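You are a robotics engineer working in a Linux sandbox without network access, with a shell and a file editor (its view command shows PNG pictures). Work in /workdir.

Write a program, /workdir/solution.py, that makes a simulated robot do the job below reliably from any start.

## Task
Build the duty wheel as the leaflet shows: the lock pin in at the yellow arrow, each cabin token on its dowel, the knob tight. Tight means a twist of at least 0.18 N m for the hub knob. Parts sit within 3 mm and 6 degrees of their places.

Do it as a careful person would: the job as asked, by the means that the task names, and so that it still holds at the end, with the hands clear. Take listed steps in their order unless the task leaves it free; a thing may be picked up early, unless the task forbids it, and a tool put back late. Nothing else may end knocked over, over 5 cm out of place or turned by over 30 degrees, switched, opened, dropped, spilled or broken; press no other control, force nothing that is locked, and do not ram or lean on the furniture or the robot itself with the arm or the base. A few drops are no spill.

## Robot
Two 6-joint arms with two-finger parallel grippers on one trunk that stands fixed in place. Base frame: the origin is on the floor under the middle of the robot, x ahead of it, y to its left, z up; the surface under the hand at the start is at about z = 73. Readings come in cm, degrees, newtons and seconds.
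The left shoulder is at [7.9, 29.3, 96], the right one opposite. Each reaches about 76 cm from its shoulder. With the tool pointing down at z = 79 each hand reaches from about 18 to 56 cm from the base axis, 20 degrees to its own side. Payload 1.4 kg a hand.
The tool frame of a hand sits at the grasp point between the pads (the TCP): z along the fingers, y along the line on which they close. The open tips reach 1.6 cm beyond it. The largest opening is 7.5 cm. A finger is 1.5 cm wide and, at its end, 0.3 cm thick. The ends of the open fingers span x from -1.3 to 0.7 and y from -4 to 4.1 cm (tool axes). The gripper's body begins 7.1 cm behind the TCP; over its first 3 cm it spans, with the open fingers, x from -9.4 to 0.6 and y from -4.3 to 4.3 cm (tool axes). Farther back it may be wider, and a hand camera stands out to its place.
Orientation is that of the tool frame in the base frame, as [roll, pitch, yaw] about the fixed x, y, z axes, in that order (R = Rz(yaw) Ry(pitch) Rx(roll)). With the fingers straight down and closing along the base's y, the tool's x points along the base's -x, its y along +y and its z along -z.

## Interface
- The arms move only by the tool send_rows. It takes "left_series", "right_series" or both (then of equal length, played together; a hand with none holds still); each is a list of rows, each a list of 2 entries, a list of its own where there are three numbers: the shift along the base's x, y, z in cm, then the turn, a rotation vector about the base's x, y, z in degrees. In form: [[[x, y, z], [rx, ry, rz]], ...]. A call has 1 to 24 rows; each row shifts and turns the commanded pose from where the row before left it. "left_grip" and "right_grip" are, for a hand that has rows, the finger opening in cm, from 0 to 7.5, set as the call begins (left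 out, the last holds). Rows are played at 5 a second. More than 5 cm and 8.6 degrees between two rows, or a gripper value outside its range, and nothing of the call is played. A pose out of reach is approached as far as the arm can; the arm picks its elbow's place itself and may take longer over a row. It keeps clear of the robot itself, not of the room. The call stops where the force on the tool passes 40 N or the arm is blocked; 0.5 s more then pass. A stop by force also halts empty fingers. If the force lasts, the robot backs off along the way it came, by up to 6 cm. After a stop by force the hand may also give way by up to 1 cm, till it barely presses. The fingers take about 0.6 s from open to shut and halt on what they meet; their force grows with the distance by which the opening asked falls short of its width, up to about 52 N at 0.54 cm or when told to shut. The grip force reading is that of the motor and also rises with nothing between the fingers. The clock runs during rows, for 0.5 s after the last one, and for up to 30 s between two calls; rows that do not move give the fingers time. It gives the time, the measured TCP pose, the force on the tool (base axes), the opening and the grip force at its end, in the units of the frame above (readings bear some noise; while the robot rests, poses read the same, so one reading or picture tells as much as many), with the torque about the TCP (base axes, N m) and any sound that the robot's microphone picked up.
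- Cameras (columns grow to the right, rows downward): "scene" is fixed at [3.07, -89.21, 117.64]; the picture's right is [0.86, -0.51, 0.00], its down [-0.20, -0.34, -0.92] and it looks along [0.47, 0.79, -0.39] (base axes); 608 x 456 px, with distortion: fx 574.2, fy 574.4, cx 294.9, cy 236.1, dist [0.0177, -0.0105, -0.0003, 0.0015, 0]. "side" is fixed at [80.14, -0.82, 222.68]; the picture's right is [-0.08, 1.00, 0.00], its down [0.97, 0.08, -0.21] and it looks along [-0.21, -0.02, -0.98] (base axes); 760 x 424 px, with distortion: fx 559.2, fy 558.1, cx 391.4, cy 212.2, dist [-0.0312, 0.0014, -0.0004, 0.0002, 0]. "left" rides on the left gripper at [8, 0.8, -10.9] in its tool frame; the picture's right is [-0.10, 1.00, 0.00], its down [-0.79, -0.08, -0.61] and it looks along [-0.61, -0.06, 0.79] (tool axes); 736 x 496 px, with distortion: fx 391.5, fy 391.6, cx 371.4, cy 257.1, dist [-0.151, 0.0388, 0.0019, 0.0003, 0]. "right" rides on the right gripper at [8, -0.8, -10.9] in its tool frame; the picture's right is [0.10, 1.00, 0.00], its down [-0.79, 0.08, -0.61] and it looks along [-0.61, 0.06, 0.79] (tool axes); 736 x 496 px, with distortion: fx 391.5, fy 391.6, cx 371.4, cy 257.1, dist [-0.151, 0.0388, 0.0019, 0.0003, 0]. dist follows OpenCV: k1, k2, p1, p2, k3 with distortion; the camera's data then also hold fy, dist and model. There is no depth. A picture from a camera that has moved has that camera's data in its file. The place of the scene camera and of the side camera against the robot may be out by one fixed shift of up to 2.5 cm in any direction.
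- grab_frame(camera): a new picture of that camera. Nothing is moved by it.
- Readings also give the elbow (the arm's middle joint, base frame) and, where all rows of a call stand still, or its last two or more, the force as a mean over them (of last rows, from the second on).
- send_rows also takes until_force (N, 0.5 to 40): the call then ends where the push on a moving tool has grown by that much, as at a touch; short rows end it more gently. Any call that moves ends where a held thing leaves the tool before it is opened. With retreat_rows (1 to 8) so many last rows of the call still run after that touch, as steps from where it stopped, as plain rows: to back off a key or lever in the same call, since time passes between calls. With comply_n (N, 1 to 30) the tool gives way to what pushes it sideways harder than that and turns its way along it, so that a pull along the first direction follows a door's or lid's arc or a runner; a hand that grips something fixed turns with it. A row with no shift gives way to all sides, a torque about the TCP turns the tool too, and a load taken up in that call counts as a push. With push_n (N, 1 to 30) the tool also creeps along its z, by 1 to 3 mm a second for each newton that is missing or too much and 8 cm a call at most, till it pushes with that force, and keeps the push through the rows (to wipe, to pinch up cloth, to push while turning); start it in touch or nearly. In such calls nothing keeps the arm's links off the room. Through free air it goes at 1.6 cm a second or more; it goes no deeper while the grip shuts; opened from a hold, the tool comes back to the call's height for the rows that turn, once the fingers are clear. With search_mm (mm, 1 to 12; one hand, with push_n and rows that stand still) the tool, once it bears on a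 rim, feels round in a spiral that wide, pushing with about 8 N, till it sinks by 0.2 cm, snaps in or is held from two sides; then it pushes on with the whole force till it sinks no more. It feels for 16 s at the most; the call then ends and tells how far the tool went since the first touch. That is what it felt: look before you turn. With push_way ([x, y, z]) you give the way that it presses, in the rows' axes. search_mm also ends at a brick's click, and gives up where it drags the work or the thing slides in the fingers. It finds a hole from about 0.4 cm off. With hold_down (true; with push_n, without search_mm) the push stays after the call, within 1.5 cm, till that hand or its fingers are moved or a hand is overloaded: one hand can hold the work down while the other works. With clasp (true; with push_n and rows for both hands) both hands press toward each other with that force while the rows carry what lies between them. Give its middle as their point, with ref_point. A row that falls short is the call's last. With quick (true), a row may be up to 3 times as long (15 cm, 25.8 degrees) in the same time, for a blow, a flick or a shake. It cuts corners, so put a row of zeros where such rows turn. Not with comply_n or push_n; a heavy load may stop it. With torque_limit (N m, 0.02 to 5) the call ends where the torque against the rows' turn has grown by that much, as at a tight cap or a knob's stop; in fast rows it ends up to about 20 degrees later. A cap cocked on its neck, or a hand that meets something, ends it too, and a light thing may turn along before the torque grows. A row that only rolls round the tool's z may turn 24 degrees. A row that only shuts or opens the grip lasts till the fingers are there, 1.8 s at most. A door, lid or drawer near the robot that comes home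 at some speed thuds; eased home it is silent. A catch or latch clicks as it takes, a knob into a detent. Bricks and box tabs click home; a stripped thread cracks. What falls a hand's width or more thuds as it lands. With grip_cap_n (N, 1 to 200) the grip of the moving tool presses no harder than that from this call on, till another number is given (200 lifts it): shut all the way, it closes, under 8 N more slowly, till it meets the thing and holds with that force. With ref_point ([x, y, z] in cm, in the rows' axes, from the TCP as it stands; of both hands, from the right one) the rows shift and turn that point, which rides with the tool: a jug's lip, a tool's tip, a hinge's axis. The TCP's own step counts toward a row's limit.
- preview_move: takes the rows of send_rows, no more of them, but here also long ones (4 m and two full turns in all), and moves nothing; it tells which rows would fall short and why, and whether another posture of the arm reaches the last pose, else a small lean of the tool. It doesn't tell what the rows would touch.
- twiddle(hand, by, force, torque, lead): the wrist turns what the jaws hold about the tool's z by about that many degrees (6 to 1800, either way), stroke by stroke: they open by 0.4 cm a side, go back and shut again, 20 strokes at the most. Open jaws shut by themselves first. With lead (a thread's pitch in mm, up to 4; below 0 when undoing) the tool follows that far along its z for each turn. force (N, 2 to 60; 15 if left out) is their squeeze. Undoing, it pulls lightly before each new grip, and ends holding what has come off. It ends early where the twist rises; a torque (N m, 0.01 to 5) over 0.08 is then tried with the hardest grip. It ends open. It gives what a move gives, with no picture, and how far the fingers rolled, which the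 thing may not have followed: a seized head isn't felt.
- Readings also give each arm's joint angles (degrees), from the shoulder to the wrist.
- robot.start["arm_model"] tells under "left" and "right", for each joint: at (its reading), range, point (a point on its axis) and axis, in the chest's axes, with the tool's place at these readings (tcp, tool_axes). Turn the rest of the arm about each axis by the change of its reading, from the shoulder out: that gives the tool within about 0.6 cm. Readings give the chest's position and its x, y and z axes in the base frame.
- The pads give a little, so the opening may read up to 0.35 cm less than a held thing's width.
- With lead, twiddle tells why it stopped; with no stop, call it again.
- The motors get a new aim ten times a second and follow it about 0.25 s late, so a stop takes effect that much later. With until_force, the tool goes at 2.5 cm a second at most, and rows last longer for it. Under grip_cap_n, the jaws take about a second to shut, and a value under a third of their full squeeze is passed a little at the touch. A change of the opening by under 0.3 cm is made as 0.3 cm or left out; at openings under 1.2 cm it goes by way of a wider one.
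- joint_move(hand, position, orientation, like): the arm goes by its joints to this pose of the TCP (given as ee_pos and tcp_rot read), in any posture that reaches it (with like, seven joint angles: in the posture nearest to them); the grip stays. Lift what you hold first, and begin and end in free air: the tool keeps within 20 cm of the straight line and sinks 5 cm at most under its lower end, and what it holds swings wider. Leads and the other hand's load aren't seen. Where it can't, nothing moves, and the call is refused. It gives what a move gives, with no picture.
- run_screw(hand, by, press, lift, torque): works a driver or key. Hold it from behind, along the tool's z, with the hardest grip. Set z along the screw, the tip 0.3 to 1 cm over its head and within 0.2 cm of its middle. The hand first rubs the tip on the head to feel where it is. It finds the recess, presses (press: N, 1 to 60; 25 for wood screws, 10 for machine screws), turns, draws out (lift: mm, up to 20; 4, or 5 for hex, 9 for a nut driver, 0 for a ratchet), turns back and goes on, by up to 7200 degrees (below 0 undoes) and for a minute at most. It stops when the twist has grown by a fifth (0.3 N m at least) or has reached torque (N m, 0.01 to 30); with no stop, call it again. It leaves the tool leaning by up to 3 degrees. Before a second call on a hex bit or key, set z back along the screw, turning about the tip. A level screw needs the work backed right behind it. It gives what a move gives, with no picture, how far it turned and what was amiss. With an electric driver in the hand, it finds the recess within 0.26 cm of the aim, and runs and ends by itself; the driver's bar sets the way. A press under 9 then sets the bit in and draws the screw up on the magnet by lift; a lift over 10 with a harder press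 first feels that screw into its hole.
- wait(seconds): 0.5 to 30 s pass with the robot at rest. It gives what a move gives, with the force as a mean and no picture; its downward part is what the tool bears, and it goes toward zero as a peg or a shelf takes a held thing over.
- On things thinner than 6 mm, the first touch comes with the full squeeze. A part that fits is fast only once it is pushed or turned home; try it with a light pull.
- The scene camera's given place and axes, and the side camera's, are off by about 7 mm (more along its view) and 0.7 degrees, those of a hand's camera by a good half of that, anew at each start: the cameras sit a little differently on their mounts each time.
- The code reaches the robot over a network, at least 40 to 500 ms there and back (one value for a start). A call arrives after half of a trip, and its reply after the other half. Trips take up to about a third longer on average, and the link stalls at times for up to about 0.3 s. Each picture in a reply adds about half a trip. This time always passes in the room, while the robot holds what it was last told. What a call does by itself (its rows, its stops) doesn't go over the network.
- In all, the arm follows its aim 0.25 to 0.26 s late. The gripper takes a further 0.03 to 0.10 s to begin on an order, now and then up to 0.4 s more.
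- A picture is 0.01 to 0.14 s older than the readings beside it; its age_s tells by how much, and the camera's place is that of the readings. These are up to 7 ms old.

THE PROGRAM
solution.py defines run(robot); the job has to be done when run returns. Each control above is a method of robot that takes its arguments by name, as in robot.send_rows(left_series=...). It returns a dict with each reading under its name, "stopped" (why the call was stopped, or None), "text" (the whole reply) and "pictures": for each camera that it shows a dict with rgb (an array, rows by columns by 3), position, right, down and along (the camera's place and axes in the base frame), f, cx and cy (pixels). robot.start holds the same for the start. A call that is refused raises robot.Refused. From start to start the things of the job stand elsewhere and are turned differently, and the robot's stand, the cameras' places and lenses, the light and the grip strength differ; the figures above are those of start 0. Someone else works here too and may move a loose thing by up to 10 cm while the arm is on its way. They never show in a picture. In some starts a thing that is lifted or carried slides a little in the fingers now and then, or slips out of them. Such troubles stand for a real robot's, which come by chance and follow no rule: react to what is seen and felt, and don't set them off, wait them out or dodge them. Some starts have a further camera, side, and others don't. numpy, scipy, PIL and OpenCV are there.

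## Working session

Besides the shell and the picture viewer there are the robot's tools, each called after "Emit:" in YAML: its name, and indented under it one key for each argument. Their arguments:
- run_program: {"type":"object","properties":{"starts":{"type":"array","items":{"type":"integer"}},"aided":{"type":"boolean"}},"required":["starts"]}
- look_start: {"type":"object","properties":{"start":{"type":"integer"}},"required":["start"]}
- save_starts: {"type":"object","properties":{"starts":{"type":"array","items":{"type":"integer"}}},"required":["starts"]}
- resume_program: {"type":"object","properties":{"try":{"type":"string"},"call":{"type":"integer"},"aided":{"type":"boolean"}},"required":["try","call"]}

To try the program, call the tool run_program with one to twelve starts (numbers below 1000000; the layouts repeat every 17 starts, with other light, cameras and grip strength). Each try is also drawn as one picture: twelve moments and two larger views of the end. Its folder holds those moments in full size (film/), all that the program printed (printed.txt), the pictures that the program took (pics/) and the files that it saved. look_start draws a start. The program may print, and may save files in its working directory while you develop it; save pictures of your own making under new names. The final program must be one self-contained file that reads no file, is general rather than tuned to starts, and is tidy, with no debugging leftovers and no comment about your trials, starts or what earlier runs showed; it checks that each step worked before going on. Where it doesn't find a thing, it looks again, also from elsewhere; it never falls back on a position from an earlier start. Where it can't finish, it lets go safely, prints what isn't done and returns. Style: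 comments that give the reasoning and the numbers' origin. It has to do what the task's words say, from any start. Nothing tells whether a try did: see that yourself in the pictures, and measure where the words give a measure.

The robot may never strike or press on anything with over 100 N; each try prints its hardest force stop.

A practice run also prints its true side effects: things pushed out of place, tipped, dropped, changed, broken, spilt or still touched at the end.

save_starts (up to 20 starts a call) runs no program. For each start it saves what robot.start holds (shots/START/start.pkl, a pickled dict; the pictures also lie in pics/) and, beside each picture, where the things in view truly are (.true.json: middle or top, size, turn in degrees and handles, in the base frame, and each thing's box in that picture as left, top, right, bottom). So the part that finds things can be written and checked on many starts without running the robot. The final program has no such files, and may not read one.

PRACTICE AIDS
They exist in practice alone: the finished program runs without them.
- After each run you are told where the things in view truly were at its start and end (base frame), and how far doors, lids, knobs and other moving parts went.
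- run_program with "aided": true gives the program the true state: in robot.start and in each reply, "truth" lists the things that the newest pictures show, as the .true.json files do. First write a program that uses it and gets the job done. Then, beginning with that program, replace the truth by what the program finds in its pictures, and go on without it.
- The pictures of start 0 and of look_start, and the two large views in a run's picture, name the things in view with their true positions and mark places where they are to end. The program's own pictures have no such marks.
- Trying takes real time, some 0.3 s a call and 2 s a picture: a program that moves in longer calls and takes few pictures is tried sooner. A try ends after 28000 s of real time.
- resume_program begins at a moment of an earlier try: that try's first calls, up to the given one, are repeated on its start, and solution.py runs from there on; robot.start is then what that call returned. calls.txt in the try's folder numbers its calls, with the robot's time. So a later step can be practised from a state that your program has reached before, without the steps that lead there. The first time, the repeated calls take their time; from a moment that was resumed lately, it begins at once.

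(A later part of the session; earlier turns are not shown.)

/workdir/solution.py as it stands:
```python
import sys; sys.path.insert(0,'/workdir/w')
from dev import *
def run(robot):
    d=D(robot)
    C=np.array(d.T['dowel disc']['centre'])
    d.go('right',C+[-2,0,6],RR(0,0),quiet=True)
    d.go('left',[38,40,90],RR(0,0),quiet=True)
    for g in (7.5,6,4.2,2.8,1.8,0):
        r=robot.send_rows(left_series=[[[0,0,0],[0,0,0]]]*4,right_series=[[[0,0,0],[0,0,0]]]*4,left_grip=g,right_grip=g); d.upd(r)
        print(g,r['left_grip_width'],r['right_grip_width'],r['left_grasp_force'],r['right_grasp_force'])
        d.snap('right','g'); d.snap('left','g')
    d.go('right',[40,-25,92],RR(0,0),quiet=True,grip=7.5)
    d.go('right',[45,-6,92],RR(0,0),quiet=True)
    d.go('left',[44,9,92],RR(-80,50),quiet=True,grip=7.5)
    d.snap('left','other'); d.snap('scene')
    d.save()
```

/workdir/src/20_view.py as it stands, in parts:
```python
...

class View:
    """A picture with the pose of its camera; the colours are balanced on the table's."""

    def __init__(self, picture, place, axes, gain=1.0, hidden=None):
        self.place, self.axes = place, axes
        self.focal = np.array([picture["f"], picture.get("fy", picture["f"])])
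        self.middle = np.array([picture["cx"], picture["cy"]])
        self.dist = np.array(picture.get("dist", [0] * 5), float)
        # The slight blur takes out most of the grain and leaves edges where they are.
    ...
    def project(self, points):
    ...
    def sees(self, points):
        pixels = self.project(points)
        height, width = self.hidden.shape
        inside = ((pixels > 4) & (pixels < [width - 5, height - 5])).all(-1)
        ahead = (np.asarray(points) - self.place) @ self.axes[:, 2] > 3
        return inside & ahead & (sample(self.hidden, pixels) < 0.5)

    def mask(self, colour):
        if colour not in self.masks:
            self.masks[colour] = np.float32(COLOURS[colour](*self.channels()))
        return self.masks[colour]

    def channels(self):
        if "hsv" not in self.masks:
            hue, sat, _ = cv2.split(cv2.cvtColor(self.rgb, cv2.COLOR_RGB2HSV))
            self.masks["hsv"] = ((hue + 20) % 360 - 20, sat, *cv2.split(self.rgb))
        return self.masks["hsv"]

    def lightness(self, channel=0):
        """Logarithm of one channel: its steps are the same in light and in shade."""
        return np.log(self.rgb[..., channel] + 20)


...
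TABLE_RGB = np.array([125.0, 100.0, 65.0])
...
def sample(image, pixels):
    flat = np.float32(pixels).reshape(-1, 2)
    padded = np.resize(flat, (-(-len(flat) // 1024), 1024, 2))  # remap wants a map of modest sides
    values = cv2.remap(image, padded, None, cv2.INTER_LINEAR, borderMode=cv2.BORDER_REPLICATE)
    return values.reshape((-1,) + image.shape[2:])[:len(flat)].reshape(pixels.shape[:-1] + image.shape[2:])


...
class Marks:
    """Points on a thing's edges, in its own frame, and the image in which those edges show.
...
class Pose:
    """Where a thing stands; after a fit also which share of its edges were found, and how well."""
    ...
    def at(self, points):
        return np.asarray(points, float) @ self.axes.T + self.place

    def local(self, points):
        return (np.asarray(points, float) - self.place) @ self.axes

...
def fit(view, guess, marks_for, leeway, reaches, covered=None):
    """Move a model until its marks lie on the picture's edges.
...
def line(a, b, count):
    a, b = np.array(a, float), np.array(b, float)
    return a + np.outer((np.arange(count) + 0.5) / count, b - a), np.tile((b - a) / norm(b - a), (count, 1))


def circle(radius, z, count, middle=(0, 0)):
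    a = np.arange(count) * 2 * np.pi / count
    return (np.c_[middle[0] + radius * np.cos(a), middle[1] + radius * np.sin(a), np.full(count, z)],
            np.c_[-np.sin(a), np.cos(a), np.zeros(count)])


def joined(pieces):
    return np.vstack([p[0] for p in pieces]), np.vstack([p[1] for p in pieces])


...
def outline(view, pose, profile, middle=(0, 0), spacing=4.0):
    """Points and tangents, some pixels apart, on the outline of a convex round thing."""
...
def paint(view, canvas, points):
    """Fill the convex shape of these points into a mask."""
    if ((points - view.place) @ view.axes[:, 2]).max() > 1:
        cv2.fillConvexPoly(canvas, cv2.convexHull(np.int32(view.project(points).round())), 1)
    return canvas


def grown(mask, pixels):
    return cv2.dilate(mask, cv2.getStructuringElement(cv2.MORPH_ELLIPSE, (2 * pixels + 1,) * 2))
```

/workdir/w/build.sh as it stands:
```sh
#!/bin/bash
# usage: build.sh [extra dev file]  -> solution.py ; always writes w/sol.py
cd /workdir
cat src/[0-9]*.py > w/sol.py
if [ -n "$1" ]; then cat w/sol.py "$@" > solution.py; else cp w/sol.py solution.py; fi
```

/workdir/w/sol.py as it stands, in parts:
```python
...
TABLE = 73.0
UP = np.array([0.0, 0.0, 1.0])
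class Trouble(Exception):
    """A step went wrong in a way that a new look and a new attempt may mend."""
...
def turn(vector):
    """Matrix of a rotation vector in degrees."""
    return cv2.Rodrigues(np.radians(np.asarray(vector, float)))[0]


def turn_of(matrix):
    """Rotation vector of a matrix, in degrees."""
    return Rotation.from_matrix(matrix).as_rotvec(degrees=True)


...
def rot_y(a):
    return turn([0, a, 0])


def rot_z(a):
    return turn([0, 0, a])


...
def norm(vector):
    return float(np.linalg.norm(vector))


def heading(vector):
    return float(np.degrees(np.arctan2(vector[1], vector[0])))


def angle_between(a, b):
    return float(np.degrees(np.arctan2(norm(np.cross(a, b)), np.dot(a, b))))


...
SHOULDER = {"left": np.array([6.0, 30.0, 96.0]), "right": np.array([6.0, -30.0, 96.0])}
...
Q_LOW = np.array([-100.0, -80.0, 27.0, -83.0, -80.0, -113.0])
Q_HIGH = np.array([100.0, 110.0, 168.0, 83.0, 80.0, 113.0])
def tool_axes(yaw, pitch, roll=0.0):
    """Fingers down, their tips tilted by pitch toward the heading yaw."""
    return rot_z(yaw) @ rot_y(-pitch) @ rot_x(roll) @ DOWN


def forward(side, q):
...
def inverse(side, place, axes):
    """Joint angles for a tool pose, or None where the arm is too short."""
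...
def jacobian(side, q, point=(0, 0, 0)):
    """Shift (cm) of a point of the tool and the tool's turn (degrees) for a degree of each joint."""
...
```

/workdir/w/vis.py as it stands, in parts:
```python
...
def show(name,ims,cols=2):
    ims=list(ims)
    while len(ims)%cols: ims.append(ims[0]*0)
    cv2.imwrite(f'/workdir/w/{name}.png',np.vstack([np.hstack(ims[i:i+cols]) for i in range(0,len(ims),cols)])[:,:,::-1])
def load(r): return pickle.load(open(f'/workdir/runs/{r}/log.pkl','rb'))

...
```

View /workdir/w/a.png

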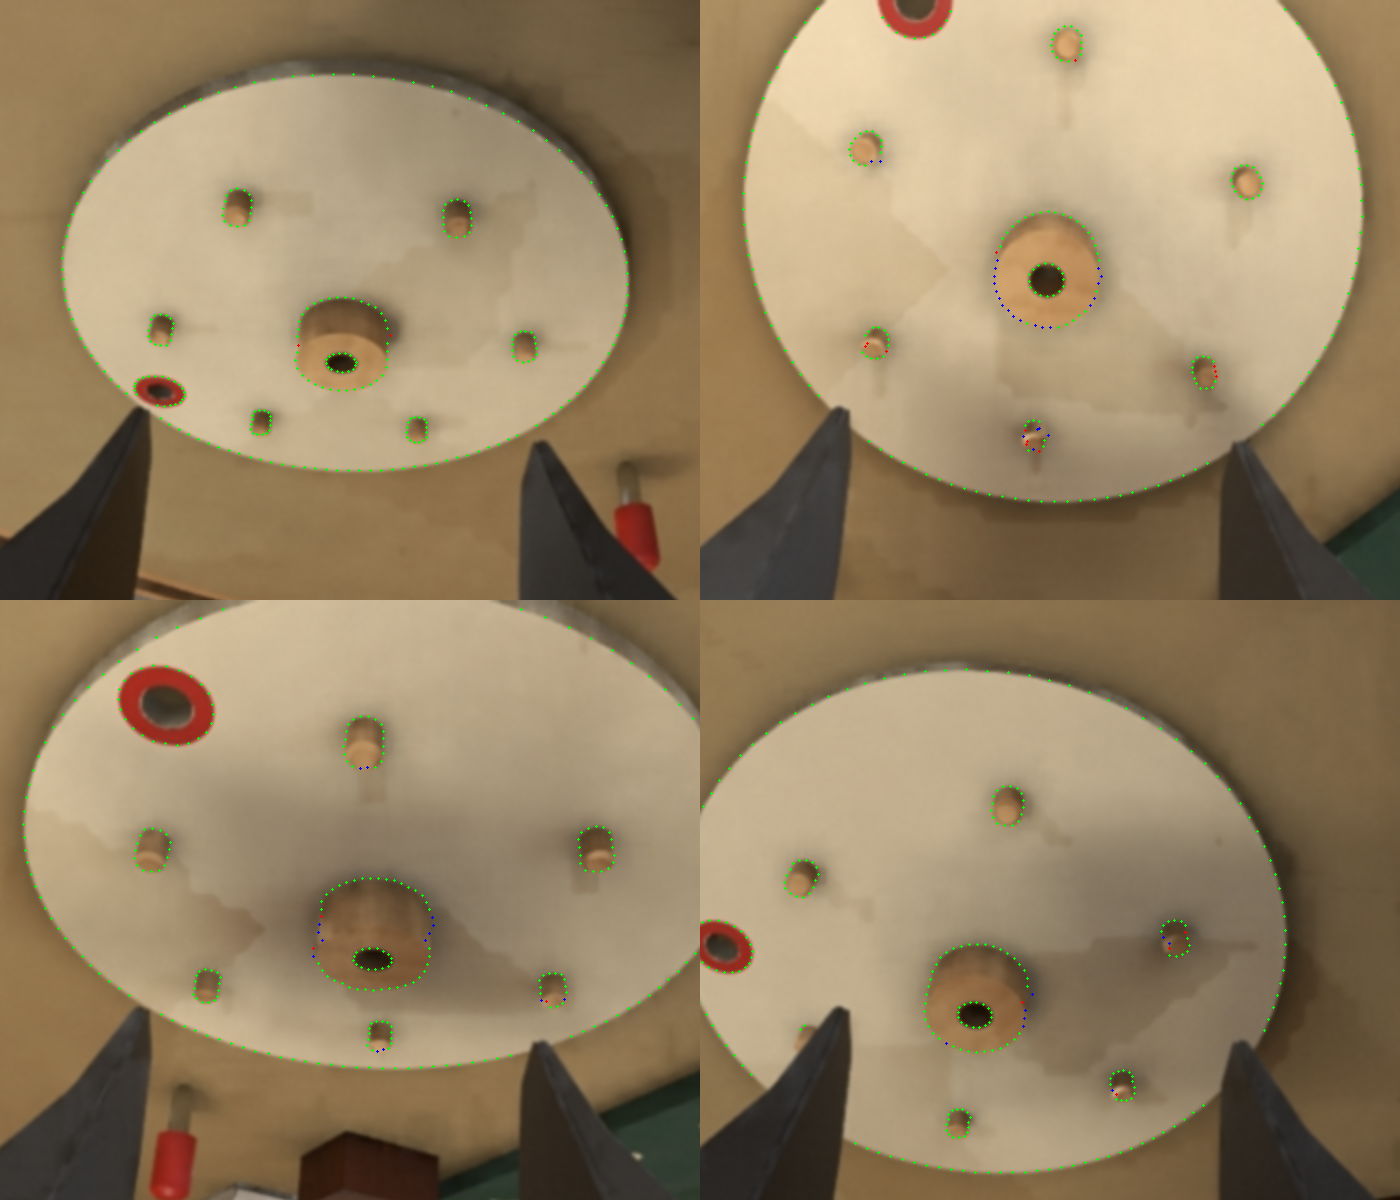

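```bash
cd /workdir; python - <<'E'
import re
s=open('src/20_view.py').read()
s=s.replace('''        return np.log(self.rgb[..., channel] + 20)
''','''        if channel not in self.masks:
            self.masks[channel] = np.log(self.rgb[..., channel] + 20)
        return self.masks[channel]

    def plan(self, image, z):
        """The image as seen from straight above on the level z, and which cells are in view."""
        cells = GRID + z * UP
        return sample(image, self.project(cells)), self.sees(cells)
''')
s=s.replace('''class View:''','''# The table in cells of half a centimetre; rows run along y, columns along x.
CELL = 0.5
GRID = np.stack(np.meshgrid(np.arange(10, 100, CELL), np.arange(-75, 75, CELL), [0.0]), -1)[:, :, 0]


class View:''')
open('src/20_view.py','w').write(s)
E
cat > src/30_things.py <<'E'


# ------------------------------------------------------------------- things
# All sizes (cm) are measured from hand-camera pictures.  Round parts are given as
# profiles of (radius, height above their foot).

TOKENS = ["blue", "yellow", "red", "green", "purple", "orange"]  # leaflet: clockwise from the arrow
PROFILE = {name: [(2.1, 0), (2.1, 1.38), (1.98, 1.5)] for name in TOKENS}
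PROFILE.update(spacer=[(2.5, 0), (2.5, 0.9)], collar=[(1.4, 0), (1.4, 0.8)],
               knob=[(1.7, 0), (1.7, 1.6), (1.2, 2.2)], pin=[(0.9, 2.6), (0.9, 5.2), (0.6, 5.5)],
               disc=[(10, 0), (10, 0.8)])
COLOUR = {**{name: name for name in TOKENS},
          "spacer": "black", "knob": "black", "collar": "brass", "pin": "red", "disc": "cream"}
HUB = [(1.6, 0.8), (1.6, 2.4)]
DOWEL = [(0.4, 0.8), (0.4, 1.58), (0.3, 1.68)]
SHANK = [(0.45, 0), (0.45, 2.6)]
BORE = 0.54
BOARD_TOP = TABLE + 1.2
# The board's frame has its origin on its top face and y toward the arrow; in the
# disc's frame y points to the red hole, so the two agree once the disc is locked.
STUD = [(0.5, 0), (0.5, 5.25)]
LOCK = np.array([0, 8.6, 0.0])


def dowel_of(token):
    return rot_z(-30 - 60 * TOKENS.index(token)) @ [0, 6.6, 0]


def board_marks(view, pose, rim_only=False):
    """The board's outline, its five ticks, its arrow and its six holes."""
    eye, key = pose.local(view.place), view.lightness(0)
    marks = []
    for quarter in map(rot_z, range(0, 360, 90)):
        # On a side that faces the camera the outline is the foot, which shadows blur.
        near = (eye @ quarter)[1] > 15
        marks.append(Marks(*line(quarter @ [-14.5, 15, -1.2 * near], quarter @ [14.5, 15, -1.2 * near], 40),
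                           -key, 0.1, 0.3 if near else 1.0))
    if rim_only:
        return marks
    printed = []
    for sixth in map(rot_z, range(60, 360, 60)):
        printed += [line(sixth @ [0.1, 10.4, 0], sixth @ [0.1, 14.45, 0], 11),
                    line(sixth @ [-0.1, 14.45, 0], sixth @ [-0.1, 10.4, 0], 11),
                    line(sixth @ [0.03, 14.6, 0], sixth @ [-0.03, 14.6, 0], 3),
                    line(sixth @ [-0.03, 10.26, 0], sixth @ [0.03, 10.26, 0], 3)]
    arrow = np.array([[0, 10.42, 0], [1.8, 14.38, 0], [-1.8, 14.38, 0]])
    for a, b in zip(arrow, np.roll(arrow, -1, 0)):
        printed.append(line(0.9 * a + 0.1 * b, 0.1 * a + 0.9 * b, 12))
    holes = [circle(0.6, 0, 10, (rot_z(a) @ LOCK)[:2]) for a in range(0, 360, 60)]
    return marks + [Marks(*joined(printed), key, 0.1), Marks(*joined(holes), -key, 0.1, 0.3)]


def disc_marks(view, pose, rim_only=False):
    """The cream face's rim, then the red ring, hub and dowels, which are all warmer in colour."""
    marks = [Marks(*circle(10, 0.8, 150), view.lightness(2), 0.12)]
    if rim_only:
        return marks
    warmth = view.lightness(0) - view.lightness(2)
    wood = [outline(view, pose, HUB)] + [outline(view, pose, DOWEL, dowel_of(name)[:2]) for name in TOKENS]
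    return marks + [Marks(*circle(1.04, 0.8, 24, LOCK[:2]), warmth, 0.2), Marks(*joined(wood), warmth, 0.08),
                    Marks(*circle(BORE, 2.4, 16), -view.lightness(0), 0.2)]


def part_marks(view, pose, name):
    """The outline of a small part, found where its colour ends."""
    colour = COLOUR[name]
    return [Marks(*outline(view, pose, PROFILE[name], spacing=2.5), view.soft_mask(colour), 0.25)]


def find_board(view):
    """Rough pose of the board, up to quarter turns, as the best fitting dark green square."""
    green, seen = view.plan(view.mask("board"), BOARD_TOP)
    evidence = np.float32((2 * green - 1) * seen)
    steps = np.arange(-24, 24.1, CELL)
    cells = np.stack(np.meshgrid(steps, steps, [0.0]), -1)[:, :, 0]
    best = (0, None)
    for yaw in range(0, 90, 3):
        extent = np.abs(cells @ rot_z(yaw)).max(-1)
        # The middle counts for nothing, because the disc may lie there.
        template = (extent < 15) * (np.linalg.norm(cells, axis=-1) > 10.5) - 1.0 * (extent > 15) * (extent < 17)
        _, score, _, (column, row) = cv2.minMaxLoc(cv2.filter2D(evidence, -1, np.float32(template),
                                                                borderType=cv2.BORDER_CONSTANT))
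        if score > best[0]:
            best = (score, Pose(GRID[row, column] + BOARD_TOP * UP, rot_z(yaw)))
    return best[1] if best[0] * CELL ** 2 > 150 else None  # a whole board scores about 700 cm^2


def fit_board(view, guess, covered=None):
    """Exact pose of the board from a guess that is good to some 2 cm and 5 degrees."""
    rough = fit(view, guess, lambda pose: board_marks(view, pose, True), [2, 2, 1.5, 3, 3, 4], (30, 18, 10), covered)
    return fit(view, rough, lambda pose: board_marks(view, pose), [2, 2, 1.5, 3, 3, 4], (10, 7, 4, 2.5, 2), covered)


def search_board(view, covered=None):
    """Exact pose of the board with no guess; the arrow and ticks tell the four quarter turns apart."""
    rough = find_board(view)
    if rough is None:
        return None
    fits = [fit_board(view, Pose(rough.place, rot_z(a) @ rough.axes), covered) for a in range(0, 360, 90)]
    best = max(fits, key=lambda pose: pose.count + 200 * arrow_share(view, pose))
    return best if best.share > 0.6 else None


def arrow_share(view, pose):
    inside = pose.at([[x, y, 0] for x in (-0.4, 0, 0.4) for y in (12.2, 13, 13.8)])
    return float((sample(view.mask("yellow"), view.project(inside)) * view.sees(inside)).mean())
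E
python - <<'E'
s=open('/workdir/src/20_view.py').read()
s=s.replace('''    def channels(self):''','''    def soft_mask(self, colour):
        if (colour,) not in self.masks:
            self.masks[(colour,)] = cv2.GaussianBlur(self.mask(colour), (0, 0), 1.0)
        return self.masks[(colour,)]

    def channels(self):''')
open('/workdir/src/20_view.py','w').write(s)
E
cat > src/40_hand.py <<'E'


# --------------------------------------------------------------------- hand

# A finger's outline as the hand camera sees it, in tool axes with y from the pad's face.
FINGER = np.array([[0.49, 1.81, -3.59], [0.48, 0.76, -1.04], [0.46, 0.28, 1.7],
                   [0.46, 0.02, 1.76], [-0.9, -0.03, 1.45], [-4.06, 0.13, -2.15]])
TIP = np.array([0.0, 0.0, 1.6])
OPEN = 7.5
# How far (degrees) the command has to lead each joint to move it up or down its range.
# These are first values; each hand goes on to learn its own.
FRICTION = {1: [0.35, 1.35, 1.05, 1.35, 1.25, 0.9], -1: [0.35, 2.0, 1.05, 1.35, 1.25, 0.9]}


def lens_mount(side):
    """Place and axes of a hand camera in its tool frame, as drawn."""
    s = 1 if side == "left" else -1
    u, _, vt = np.linalg.svd([[-0.0977 * s, -0.787, -0.6091], [0.9952, -0.0772 * s, -0.06 * s], [0, -0.6121, 0.7908]])
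    return np.array([8, 0.8 * s, -10.9]), u @ vt


def finger_marks(view, opening):
    pieces = []
    for s in (1, -1):
        corners = (FINGER + [0, opening / 2, 0]) * [1, s, 1]
        for k, count in ((0, 8), (1, 8), (3, 5), (4, 8)):
            a, b = corners[k:k + 2][::s]
            pieces.append(line(0.88 * a + 0.12 * b, 0.12 * a + 0.88 * b, count))
    return [Marks(*joined(pieces), -view.lightness(0), 0.12)]


class Hand:
    """One arm: its true pose from readings and calibration, and moves that allow for its friction."""

    def __init__(self, robot, side):
        self.robot, self.side = robot, side
        self.offsets = np.zeros(6)  # true joint angles less the read ones
        self.lens_place, self.lens_axes = lens_mount(side)
        self.gain = None
        self.lead = {way: np.array(values) for way, values in FRICTION.items()}
        self.kick = {way: np.array(values) for way, values in FRICTION.items()}
        self.note(robot.start)
        self.command = forward(side, self.read)

    def note(self, reply):
        """Take in a reply's readings.  The pose is given in finer steps than the angles, so both are used."""
        a, s = reply[self.side + "_joint angles"], 1 if self.side == "right" else -1
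        q = np.array([s * a[0], a[1], a[3], a[4], s * (90 - a[5]), -s * a[6]], float)
        place, axes = forward(self.side, q)
        given = Rotation.from_euler("xyz", reply[self.side + "_tcp_rot"], degrees=True).as_matrix()
        miss = np.r_[reply[self.side + "_ee_pos"] - place, turn_of(given @ axes.T), np.zeros(6)]
        weight = np.r_[[4.0] * 3, [1.0] * 9]
        slope = np.vstack([jacobian(self.side, q), np.eye(6)])
        self.read = q + np.linalg.lstsq(slope * weight[:, None], miss * weight, rcond=None)[0]
        self.opening = reply[self.side + "_grip_width"]
        self.reply = reply

    @property
    def q(self):
        return self.read + self.offsets

    @property
    def pose(self):
        return Pose(*forward(self.side, self.q))

    def joints_for(self, point, place, axes):
        """True joint angles that bring a point of the tool to a place; None if out of range."""
        q = inverse(self.side, place - axes @ point, axes)
        return q if q is not None and (q > Q_LOW).all() and (q < Q_HIGH).all() else None

    # ---- seeing

    def look(self):
        return self.view_of(self.robot.grab_frame(camera=self.side)["pictures"][self.side], self.q)

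    def view_of(self, picture, q):
        tool = Pose(*forward(self.side, q))
        view = View(picture, tool.at(self.lens_place), tool.axes @ self.lens_axes)
        hidden = np.zeros_like(view.hidden)
        corners = np.vstack([FINGER[::-1], [[0.4, 2.6, -4.8], [0.4, 2.7, -6.5], [0.4, -0.1, -6.5], [-8, 0, -6.5]]])
        for s in (1, -1):
            finger = tool.at((corners + [0, self.opening / 2, 0]) * [1, s, 1])
            for convex in ([1, 2, 3, 4], [0, 1, 4, 5, 8], [0, 5, 6, 7, 8, 9]):
                paint(view, hidden, finger[convex])
        hidden[int(view.project(tool.at([0.4, 0, -5.6]))[1]):] = 1  # the gripper's body
        view.hidden = grown(hidden, 4)
        if self.gain is None:
            self.gain = table_gain(view)
        view.rgb *= self.gain
        view.picture, view.read, view.tool = picture, q - self.offsets, tool
        return view

    def find_lens(self, pictures):
        """The camera sits some millimetres off its drawn place; the open fingers show by how much."""
        drawn, shifts = lens_mount(self.side), []
        for picture in pictures:
            view = View(picture, *drawn)
            pose = fit(view, Pose([0, 0, 0]), lambda _: finger_marks(view, OPEN),
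                       [0.5] * 3 + [1e-3] * 3, (25, 14, 8, 4, 3))
            shifts.append((pose.share, pose.place))
        shifts.sort(key=lambda entry: -entry[0])
        self.lens_place = drawn[0] - np.median([shift for _, shift in shifts[:max(3, len(shifts) // 2)]], axis=0)

    # ---- moving

    def send(self, commands, opening=None, **options):
        """Play true joint angles as rows, one a row, with more in between where a row would be too long."""
        rows = []
        for q in commands:
            place, axes = forward(self.side, q - self.offsets)
            shift, spin = place - self.command[0], turn_of(axes @ self.command[1].T)
            count = int(max(norm(shift) / 4.9, norm(spin) / 8.4)) + 1
            rows += [[(shift / count).tolist(), (spin / count).tolist()]] * count
            self.command = place, axes
        if opening is not None:
            options[self.side + "_grip"] = float(np.clip(opening, 0, OPEN))
        for first in range(0, len(rows), 24):
            self.note(self.robot.send_rows(**{self.side + "_series": rows[first:first + 24]}, **options))
            if self.reply["stopped"]:
                self.command = forward(self.side, self.read)
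                raise Trouble(f"the {self.side} arm was stopped: {self.reply['stopped']}")

    @property
    def rest(self):
        """The command in the middle of each joint's dead band, where nothing drives it."""
        return self.q + (self.lead[1] - self.lead[-1]) / 2

    def follow(self, path, opening=None, learn=True):
        """Follow true joint angles, each joint led by as much as its friction holds it back."""
        path = np.array(path)
        ways = np.zeros_like(path)
        for joint in range(6):
            # A joint is only driven while it has 0.15 degrees or more to go in one direction.
            steps = np.diff(np.r_[self.q[joint], path[:, joint]])
            row = 0
            for way, run in itertools.groupby(np.sign(steps)):
                count = len(list(run))
                ways[row:row + count, joint] = way * (abs(steps[row:row + count].sum()) > 0.15)
                row += count
        slack = self.rest - self.q
        leads = np.where(ways > 0, self.lead[1], np.where(ways < 0, -self.lead[-1], slack))
        before = self.q
        self.send([before + slack + 0.8 * (leads[0] - slack), *(path + leads), path[-1] + leads[-1]], opening)
        if learn:
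            last = path[-1] - (path[-4] if len(path) > 3 else before)
            for way in (1, -1):
                driven = (ways[-1] == way) & (way * last > 0.7)
                self.lead[way] += 0.5 * driven * np.clip(way * (path[-1] - self.q), -0.5, 0.5)

    def glide(self, q, opening=None):
        """Go straight through joint space, slowing at both ends."""
        self.follow(joint_path(self.side, self.q, q), opening)

    def slide(self, point, place, axes=None, step=1.5, opening=None, learn=True):
        """Take a point of the tool along a straight line, by step (cm) a row at most."""
        start = self.pose
        spin = np.zeros(3) if axes is None else turn_of(axes @ start.axes.T)
        way = place - start.at(point)
        path = []
        for part in eased(max(norm(way) / step, norm(spin) / 5)):
            now = turn(spin * part) @ start.axes
            q = inverse(self.side, start.at(point) + way * part - now @ point, now)
            if q is None:
                raise Trouble("a place is out of reach")
            path.append(q)
        self.follow(path, opening, learn)

    def nudge(self, change):
        """Move joints by fractions of a degree.

        A slow command ends in jumps of up to 0.8 degrees as the joint breaks loose.  A pulse of
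        two rows that is then taken back moves it by 0.7 of what it has beyond the friction.
        """
        before, rest = self.q, self.rest
        ways = np.sign(change) * (np.abs(change) > 0.04)
        kick = np.where(ways > 0, self.kick[1], self.kick[-1])
        pulse = np.where(ways != 0, before + ways * kick + change / 0.7, rest)
        self.send([pulse, pulse, rest + change * (ways != 0)])
        for way in (1, -1):
            short = way * (change - (self.q - before))
            stuck = np.abs(self.q - before) < 0.03
            self.kick[way] += (ways == way) * np.clip(np.where(stuck, np.maximum(short, 0.15), short), -0.4, 0.4)

    def settle(self, point, place, axes, across=0.04, height=0.08, tries=6):
        """Nudge until the readings put a point of the tool within these distances of a place."""
        for _ in range(tries):
            tool = self.pose
            miss = np.r_[place - tool.at(point), turn_of(axes @ tool.axes.T)]
            scale = np.array([across, across, height, 0.6, 0.6, 2.0])
            if max(norm(miss[:2]) / across, abs(miss[2]) / height, norm(miss[3:5]) / 0.9) < 1:
                return True
            slope = jacobian(self.side, self.q, point) / scale[:, None]
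            self.nudge(fewest_joints(slope, miss / scale))
        return False

    def grip(self, opening, rows=4, **options):
        """Open or shut the fingers with the arm at rest."""
        self.send([self.rest] * rows, opening, **options)


def fewest_joints(slope, miss):
    """Joint changes that mend a miss with the least scatter.

    Each joint that is pulsed lands about 0.1 degrees off, which costs most on the long levers.
    """
    scatter = 0.1 ** 2 * (slope ** 2).sum(0) + 0.05
    best = (np.inf, None)
    for used in itertools.product((False, True), repeat=6):
        used = np.array(used)
        if used.any():
            change = np.zeros(6)
            change[used] = np.linalg.lstsq(slope[:, used], miss, rcond=None)[0]
            cost = norm(miss - slope @ change) ** 2 + scatter[used].sum() + 0.05 * norm(slope * change) ** 2
            if cost < best[0]:
                best = (cost, change)
    return best[1]


def eased(rows):
    """Shares of a way, row by row: as fast as if it took so many rows, but gentle at both ends."""
    count = int(np.ceil(rows)) + 2
    speed = np.minimum(np.minimum(np.arange(count) + 1, np.arange(count)[::-1] + 0.5) / 2, 1)
    return np.cumsum(speed) / speed.sum()


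def joint_path(side, a, b):
    stops = [forward(side, a + (b - a) * part) for part in np.linspace(0, 1, 6)]
    rows = max(max(norm(q[0] - p[0]) / 4, norm(turn_of(q[1] @ p[1].T)) / 7.5) for p, q in zip(stops, stops[1:])) * 5
    return [a + (b - a) * part for part in eased(rows)]


def table_gain(view):
    """Factors that bring the table, the commonest tan colour in front of the robot, to TABLE_RGB."""
    colours, seen = view.plan(view.rgb, TABLE)
    colours = colours[seen & (np.abs(GRID[..., 1]) < 50) & (GRID[..., 0] > 20) & (GRID[..., 0] < 75)]
    r, g, b = colours.T
    tan = colours[(r > 1.05 * g) & (r < 1.5 * g) & (r > 1.3 * b)]
    return np.float32(TABLE_RGB / np.median(tan, axis=0)) if len(tan) else np.ones(3, np.float32)
E
cat src/[0-9]*.py > w/sol.py; cat > w/t9.py <<'E'
import pickle,json,time
from sol import *
from vis import show
np.set_printoptions(precision=2,suppress=True,linewidth=170)
def fixed_view(p):
    u,_,vt=np.linalg.svd(np.c_[p['right'],p['down'],p['along']]); v=View(p,np.array(p['position'],float),u@vt); g=table_gain(v); v.rgb*=g; return v,g
class R: pass
ims=[]
for s in range(17):
    st=pickle.load(open(f'../shots/{s}/start.pkl','rb')); T={t['name']:t for t in json.load(open(f'../shots/{s}/pics/000_scene.true.json'))['things']}
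    v,g=fixed_view(st['pictures']['scene']); t=time.time(); b=find_board(v)
    r=R(); r.start=st; o=[]
    for h in('left','right'):
        H=Hand(r,h); H.find_lens([st['pictures'][h]]); w=H.view_of(st['pictures'][h],H.q); o+=[H.gain,H.lens_place-lens_mount(h)[0]]
    print(s,g,None if b is None else (b.place[:2]-T['duty board']['centre'][:2],round((b.yaw-T['duty board']['yaw']+45)%90-45)),*o)
    ims.append(cv2.resize(np.uint8(v.rgb.clip(0,255)),None,fx=.6,fy=.6))
show('a',ims[:16],4)
E
cd w; python t9.py
```

```text
0 [1.2  1.22 1.21] (array([-1.4, -0.1]), 2) [1.22 1.21 1.18] [ 0.05 -0.49 -0.22] [1.16 1.16 1.14] [-0.26 -0.17  0.45]
1 [1.05 1.03 0.99] (array([-2.2, -3.1]), 4) [1.07 1.05 1.  ] [-0.1  -0.18  0.43] [1.2  1.13 1.05] [ 0.03 -0.33 -0.2 ]
2 [0.76 0.76 0.7 ] (array([2.5, 1. ]), -3) [0.93 0.94 0.87] [-0.36  0.21 -0.36] [0.98 1.02 0.96] [-0.34  0.6   1.01]
3 [1.12 1.13 1.12] (array([-0.8,  1.8]), -2) [0.99 0.96 0.95] [-0.29  0.55 -0.05] [1.01 1.   1.  ] [-0.16  0.83  0.09]
4 [1.18 1.22 1.15] (array([1.5, 0.5]), -3) [0.9  0.94 0.88] [-0.55  0.52  0.69] [1.14 1.12 1.04] [-0.04 -0.17 -0.75]
5 [1.16 1.19 1.16] (array([-3.5, -1. ]), 3) [1.1  1.11 1.05] [ 0.37  0.2  -0.73] [1.02 1.04 0.99] [-0.42 -0.39  0.92]
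6 [1.13 1.11 1.05] (array([ 0.6, -1.1]), -3) [1.02 1.03 1.  ] [ 0.17 -0.15 -0.79] [1.03 1.05 1.  ] [-0.61  0.18 -0.15]
7 [0.97 0.98 0.94] (array([ 0.3, -1.7]), -2) [1.03 1.03 1.04] [-0.24 -0.13  0.91] [0.94 0.93 0.91] [-0.32  0.15  0.38]
8 [0.93 0.89 0.81] (array([-1.6, -5.5]), -2) [0.9  0.87 0.82] [ 0.37  0.2  -0.24] [1.09 1.06 0.97] [-0.44  0.52  1.11]
9 [1.32 1.31 1.26] (array([-1.9, -3.4]), 1) [1.01 1.02 0.98] [ 0.27 -0.19 -0.36] [1.22 1.23 1.17] [0.91 0.13 0.06]
10 [1.04 1.07 1.07] (array([-0.5, -3. ]), 3) [0.88 0.95 0.95] [ 0.01 -0.4  -0.26] [0.83 0.83 0.79] [ 0.04 -0.35  0.36]
11 [0.86 0.89 0.9 ] (array([-2.5, -1.5]), -3) [0.82 0.85 0.83] [-0.77  0.35  0.14] [0.78 0.8  0.8 ] [ 0.24  0.3  -0.55]
12 [1.33 1.26 1.13] (array([-1.7, -5.4]), 1) [1.21 1.18 1.05] [-0.12 -0.22  0.21] [1.29 1.28 1.17] [ 0.49 -0.26 -0.35]
13 [1.11 1.11 1.05] (array([-0.3, -0.6]), -1) [1.04 0.97 0.87] [ 0.45  0.22 -0.02] [1.3  1.21 1.12] [0.47 0.08 0.03]
14 [1.05 1.1  1.04] (array([1. , 0.5]), 3) [1.07 1.11 1.01] [0.06 0.07 0.06] [1.08 1.11 1.01] [-0.05 -0.38  0.23]
15 [1.1  1.09 1.03] (array([-4.5, -4.1]), 1) [0.9  0.95 0.92] [ 0.3   0.24 -0.53] [1.18 1.17 1.13] [-0.08  0.07  0.01]
16 [0.81 0.84 0.82] (array([4. , 0.7]), -2) [0.93 0.91 0.85] [-0.35  0.13  0.54] [0.98 0.98 0.93] [-0.27  0.48 -0.23]
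```

View /workdir/w/a.png

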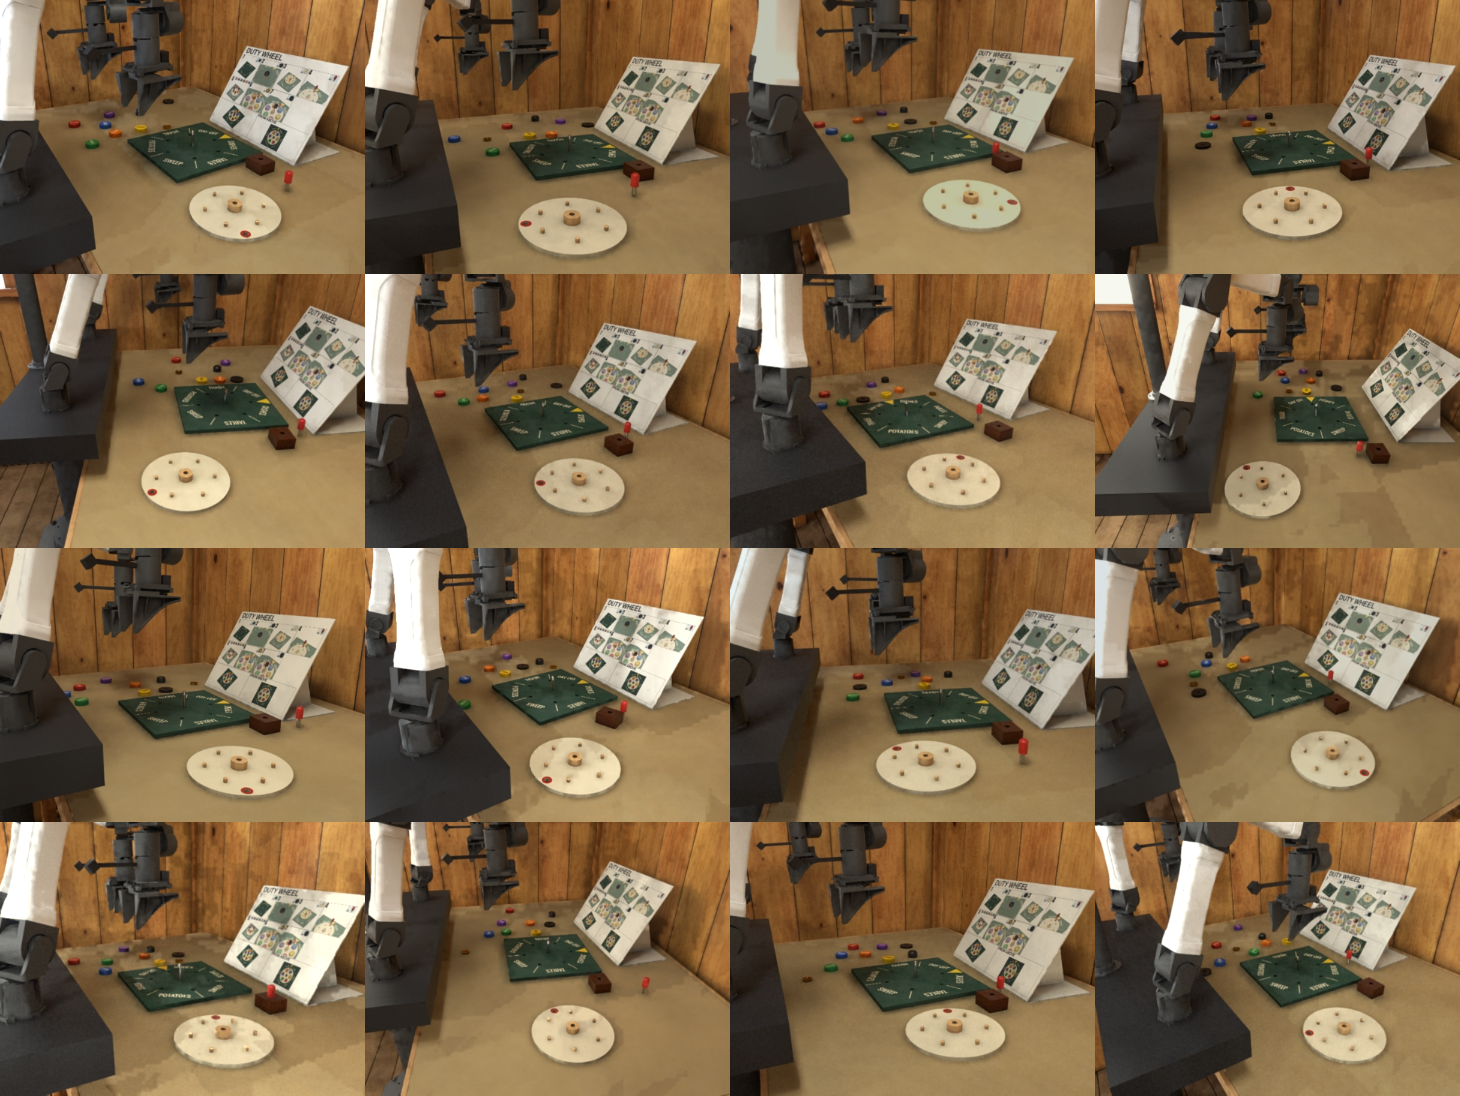

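```bash
cd /workdir; cat > src/50_calibrate.py <<'E'


# -------------------------------------------------------------- calibration

PARK = {"left": np.array([10.0, 0, 100, 70, 0, 0]), "right": np.array([-15.0, 0, 100, 70, 0, 0])}
# Views of the board that spread over reach, height and wrist angle: distance, yaw, pitch.
BOARD_VIEWS = [(36, 0, 10), (31, 50, 0), (26, 0, -5), (31, -50, 0), (26, -20, 28), (36, 15, 35)]


def bearing(side, place):
    return heading(np.asarray(place)[:2] - SHOULDER[side][:2])


def viewpoint(hand, target, distance, yaw=0.0, pitch=0.0):
    """Joints that show a target in the picture's upper half, clear of the fingers.

    yaw counts from the target's bearing.  Both angles give way until the pose is in reach.
    """
    sight = hand.lens_place + distance * (rot_y(-18) @ UP)
    choices = sorted(itertools.product(range(0, 61, 10), range(-30, 51, 5)), key=lambda c: c[0] + 1.5 * abs(c[1]))
    for less, more in choices:
        axes = tool_axes(bearing(hand.side, target) + np.sign(yaw) * max(abs(yaw) - less, 0), pitch + more)
        q = hand.joints_for(sight, np.asarray(target, float), axes)
        # The fingertips stay 4 cm above the stud, and the camera in front of the robot's deck.
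        if q is not None and pitch + more < 52:
            tool = Pose(*forward(hand.side, q))
            if tool.at(TIP)[2] > 83.5 and tool.at(hand.lens_place)[0] > 19:
                return q
    return None


def calibrate(hands, sightings):
    """Find each joint's offset, each camera's turn on its mount and the board's pose.

    A sighting is a hand, its readings and the board's pose in its tool frame.  The board is
    level and of known height, and all sightings of both hands have to agree on where it is.
    """
    hand, read, seen = sightings[0]
    tool = Pose(*forward(hand.side, read + hand.offsets))
    first = Pose(tool.at(seen.place), tool.axes @ seen.axes)

    def board_of(x):
        return Pose([*(first.place[:2] + x[:2]), BOARD_TOP], rot_z(first.yaw + x[2]))

    def misses(x):
        board, rows = board_of(x), []
        for hand, read, seen in sightings:
            own = x[3:].reshape(-1, 9)[hands.index(hand)]
            place, axes = forward(hand.side, read + own[:6])
            true_axes = board.axes @ seen.axes.T
            rows.append(np.r_[board.place - true_axes @ seen.place - place,
                              turn_of(true_axes @ (axes @ turn(own[6:])).T)])
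        # A sighting is good to 1 mm and 0.2 degrees; joints are out by up to 3 degrees, cameras by 0.5.
        return np.r_[(rows / np.array([0.1] * 3 + [0.2] * 3)).ravel(),
                     (x[3:].reshape(-1, 9) / ([3.0] * 6 + [0.5] * 3)).ravel()]

    x = least_squares(misses, np.zeros(3 + 9 * len(hands))).x
    solved = least_squares(misses, x, loss="soft_l1")
    for hand, own in zip(hands, solved.x[3:].reshape(-1, 9)):
        hand.offsets = own[:6]
        hand.lens_place, hand.lens_axes = turn(own[6:]) @ hand.lens_place, turn(own[6:]) @ hand.lens_axes
    return board_of(solved.x), solved.fun[:6 * len(sightings)].reshape(-1, 6)


def fixed_view(picture):
    """The view of a camera that stands in the room; good to some centimetres only."""
    u, _, vt = np.linalg.svd(np.c_[picture["right"], picture["down"], picture["along"]])
    view = View(picture, np.array(picture["position"], float), u @ vt)
    view.rgb *= table_gain(view)
    return view
E
cat > w/e1.py <<'E'


import pickle
def run(robot):
    np.set_printoptions(precision=2,suppress=True,linewidth=170)
    hands=[Hand(robot,s) for s in('left','right')]
    rough=find_board(fixed_view(robot.start['pictures']['scene']))
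    log=[]
    def shot(h,q,tag):
        h.glide(q); v=h.look(); log.append(dict(side=h.side,tag=tag,pic=v.picture,read=h.read.copy(),want=q,lead={k:x.copy() for k,x in h.lead.items()},t=h.reply['t']))
    hands[1].glide(PARK['right'])
    for h,targets in zip(hands,([(32,12),(32,40),(54,42),(72,32),(58,18)],[(70,-15),(62,-40),(36,-38)])):
        for d,y,p in BOARD_VIEWS:
            q=viewpoint(h,rough.place,d,y,p)
            if q is not None: shot(h,q,'board')
        for t in targets:
            q=viewpoint(h,[*t,TABLE],40,0,0)
            if q is not None: shot(h,q,'survey')
        h.glide(PARK[h.side])
    pickle.dump(dict(start={k:v for k,v in robot.start.items()},log=log),open('log.pkl','wb'))
E
w/build.sh w/e1.py; cd w; cat > t10.py <<'E'
import pickle,json,time
from sol import *
np.set_printoptions(precision=0,suppress=True,linewidth=170)
class R: pass
for s in (0,7):
    st=pickle.load(open(f'../shots/{s}/start.pkl','rb')); r=R(); r.start=st
    b=find_board(fixed_view(st['pictures']['scene'])); print(b.place)
    for h,targets in zip(('left','right'),([(32,12),(32,40),(54,42),(72,32),(58,18)],[(70,-15),(62,-40),(36,-38)])):
        H=Hand(r,h)
        for a in [(b.place,*v) for v in BOARD_VIEWS]+[([*t,TABLE],40,0,0) for t in targets]:
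            q=viewpoint(H,*a); print(h,a[1:],q,None if q is None else (forward(h,q)[0],round(angle_between(forward(h,q)[1][:,2],-UP))))
E
python t10.py
```

```text
[57. -8. 74.]
left (36, 0, 10) [-38.  42.  57.  56.   0.   1.] (array([46., -1., 94.]), 25)
left (31, 50, 0) [-54.  68.  27.  67.  36.  62.] (array([ 44., -12.,  87.]), 40)
left (26, 0, -5) [-38.  54.  55.  41.   0.   1.] (array([51., -4., 86.]), 30)
left (31, -50, 0) [-27.  59.  36.  64. -23. -46.] (array([54.,  2., 90.]), 30)
left (26, -20, 28) [-34.  61.  40.  53. -11. -21.] (array([53., -3., 86.]), 28)
left (36, 15, 35) [-45.  28.  88.  31.  13.  20.] (array([42., -3., 92.]), 35)
left (40, 0, 0) [-36.  10.  89.  81.  -0.   1.] (array([ 28.,  14., 100.]), 0)
left (40, 0, 0) [19.  2. 98. 80. -0.  2.] (array([ 28.,  38., 100.]), 0)
left (40, 0, 0) [13. 32. 61. 78.  0.  1.] (array([45., 39., 99.]), 10)
left (40, 0, 0) [ 1. 41. 54. 59.  0.  1.] (array([57., 31., 96.]), 25)
left (40, 0, 0) [-14.  30.  66.  69.   0.   1.] (array([47., 20., 98.]), 15)
right (36, 0, 10) [24. 42. 51. 72. -0. -1.] (array([ 48., -11.,  96.]), 15)
right (31, 50, 0) [16. 53. 43. 73. 17. 56.] (array([ 54., -15.,  91.]), 20)
right (26, 0, -5) [24. 60. 37. 68. -0. -1.] (array([53., -9., 88.]), 15)
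right (31, -50, 0) [ 32.  60.  28.  80. -17. -57.] (array([50., -4., 91.]), 20)
right (26, -20, 28) [ 29.  39.  80.  35. -12. -23.] (array([50., -8., 86.]), 28)
right (36, 15, 35) [ 15.  10. 112.  25.  13.  19.] (array([ 44., -17.,  92.]), 35)
right (40, 0, 0) [14. 41. 56. 59. -0. -1.] (array([ 55., -18.,  96.]), 25)
right (40, 0, 0) [-9. 41. 48. 76. -0. -1.] (array([ 51., -37.,  98.]), 15)
right (40, 0, 0) [-13.   9.  90.  81.  -0.  -1.] (array([ 32., -36., 100.]), 0)
[48.  4. 74.]
left (36, 0, 10) [-33.  37.  58.  75.   0.   1.] (array([42.,  7., 97.]), 10)
left (31, 50, 0) [-36.  51.  43.  80.   8.  53.] (array([44.,  1., 92.]), 10)
left (26, 0, -5) [-33.  50.  56.  64.   0.   1.] (array([46.,  4., 88.]), 10)
left (31, -50, 0) [-30.  46.  52.  76.  -8. -52.] (array([47.,  8., 92.]), 10)
left (26, -20, 28) [-28.  25. 102.  27. -11. -22.] (array([43.,  8., 86.]), 28)
left (36, 15, 35) [-45.  -0. 124.  25.  15.  23.] (array([33.,  7., 92.]), 35)
left (40, 0, 0) [-36.  10.  89.  81.  -0.   1.] (array([ 28.,  14., 100.]), 0)
left (40, 0, 0) [19.  2. 98. 80. -0.  2.] (array([ 28.,  38., 100.]), 0)
left (40, 0, 0) [13. 32. 61. 78.  0.  1.] (array([45., 39., 99.]), 10)
left (40, 0, 0) [ 1. 41. 54. 59.  0.  1.] (array([57., 31., 96.]), 25)
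left (40, 0, 0) [-14.  30.  66.  69.   0.   1.] (array([47., 20., 98.]), 15)
right (36, 0, 10) [40. 36. 60. 68. -0. -1.] (array([40., -2., 96.]), 15)
right (31, 50, 0) [33. 54. 39. 78. 12. 54.] (array([47., -3., 92.]), 15)
right (26, 0, -5) [39. 52. 52. 61. -0. -1.] (array([45.,  2., 88.]), 15)
right (31, -50, 0) [ 48.  51.  46.  72. -17. -57.] (array([40.,  6., 91.]), 20)
right (26, -20, 28) [ 44.  35.  87.  33. -12. -23.] (array([42.,  2., 86.]), 28)
right (36, 15, 35) [ 30.   6. 117.  24.  13.  20.] (array([38., -9., 92.]), 35)
right (40, 0, 0) [14. 41. 56. 59. -0. -1.] (array([ 55., -18.,  96.]), 25)
right (40, 0, 0) [-9. 41. 48. 76. -0. -1.] (array([ 51., -37.,  98.]), 15)
right (40, 0, 0) [-13.   9.  90.  81.  -0.  -1.] (array([ 32., -36., 100.]), 0)
```

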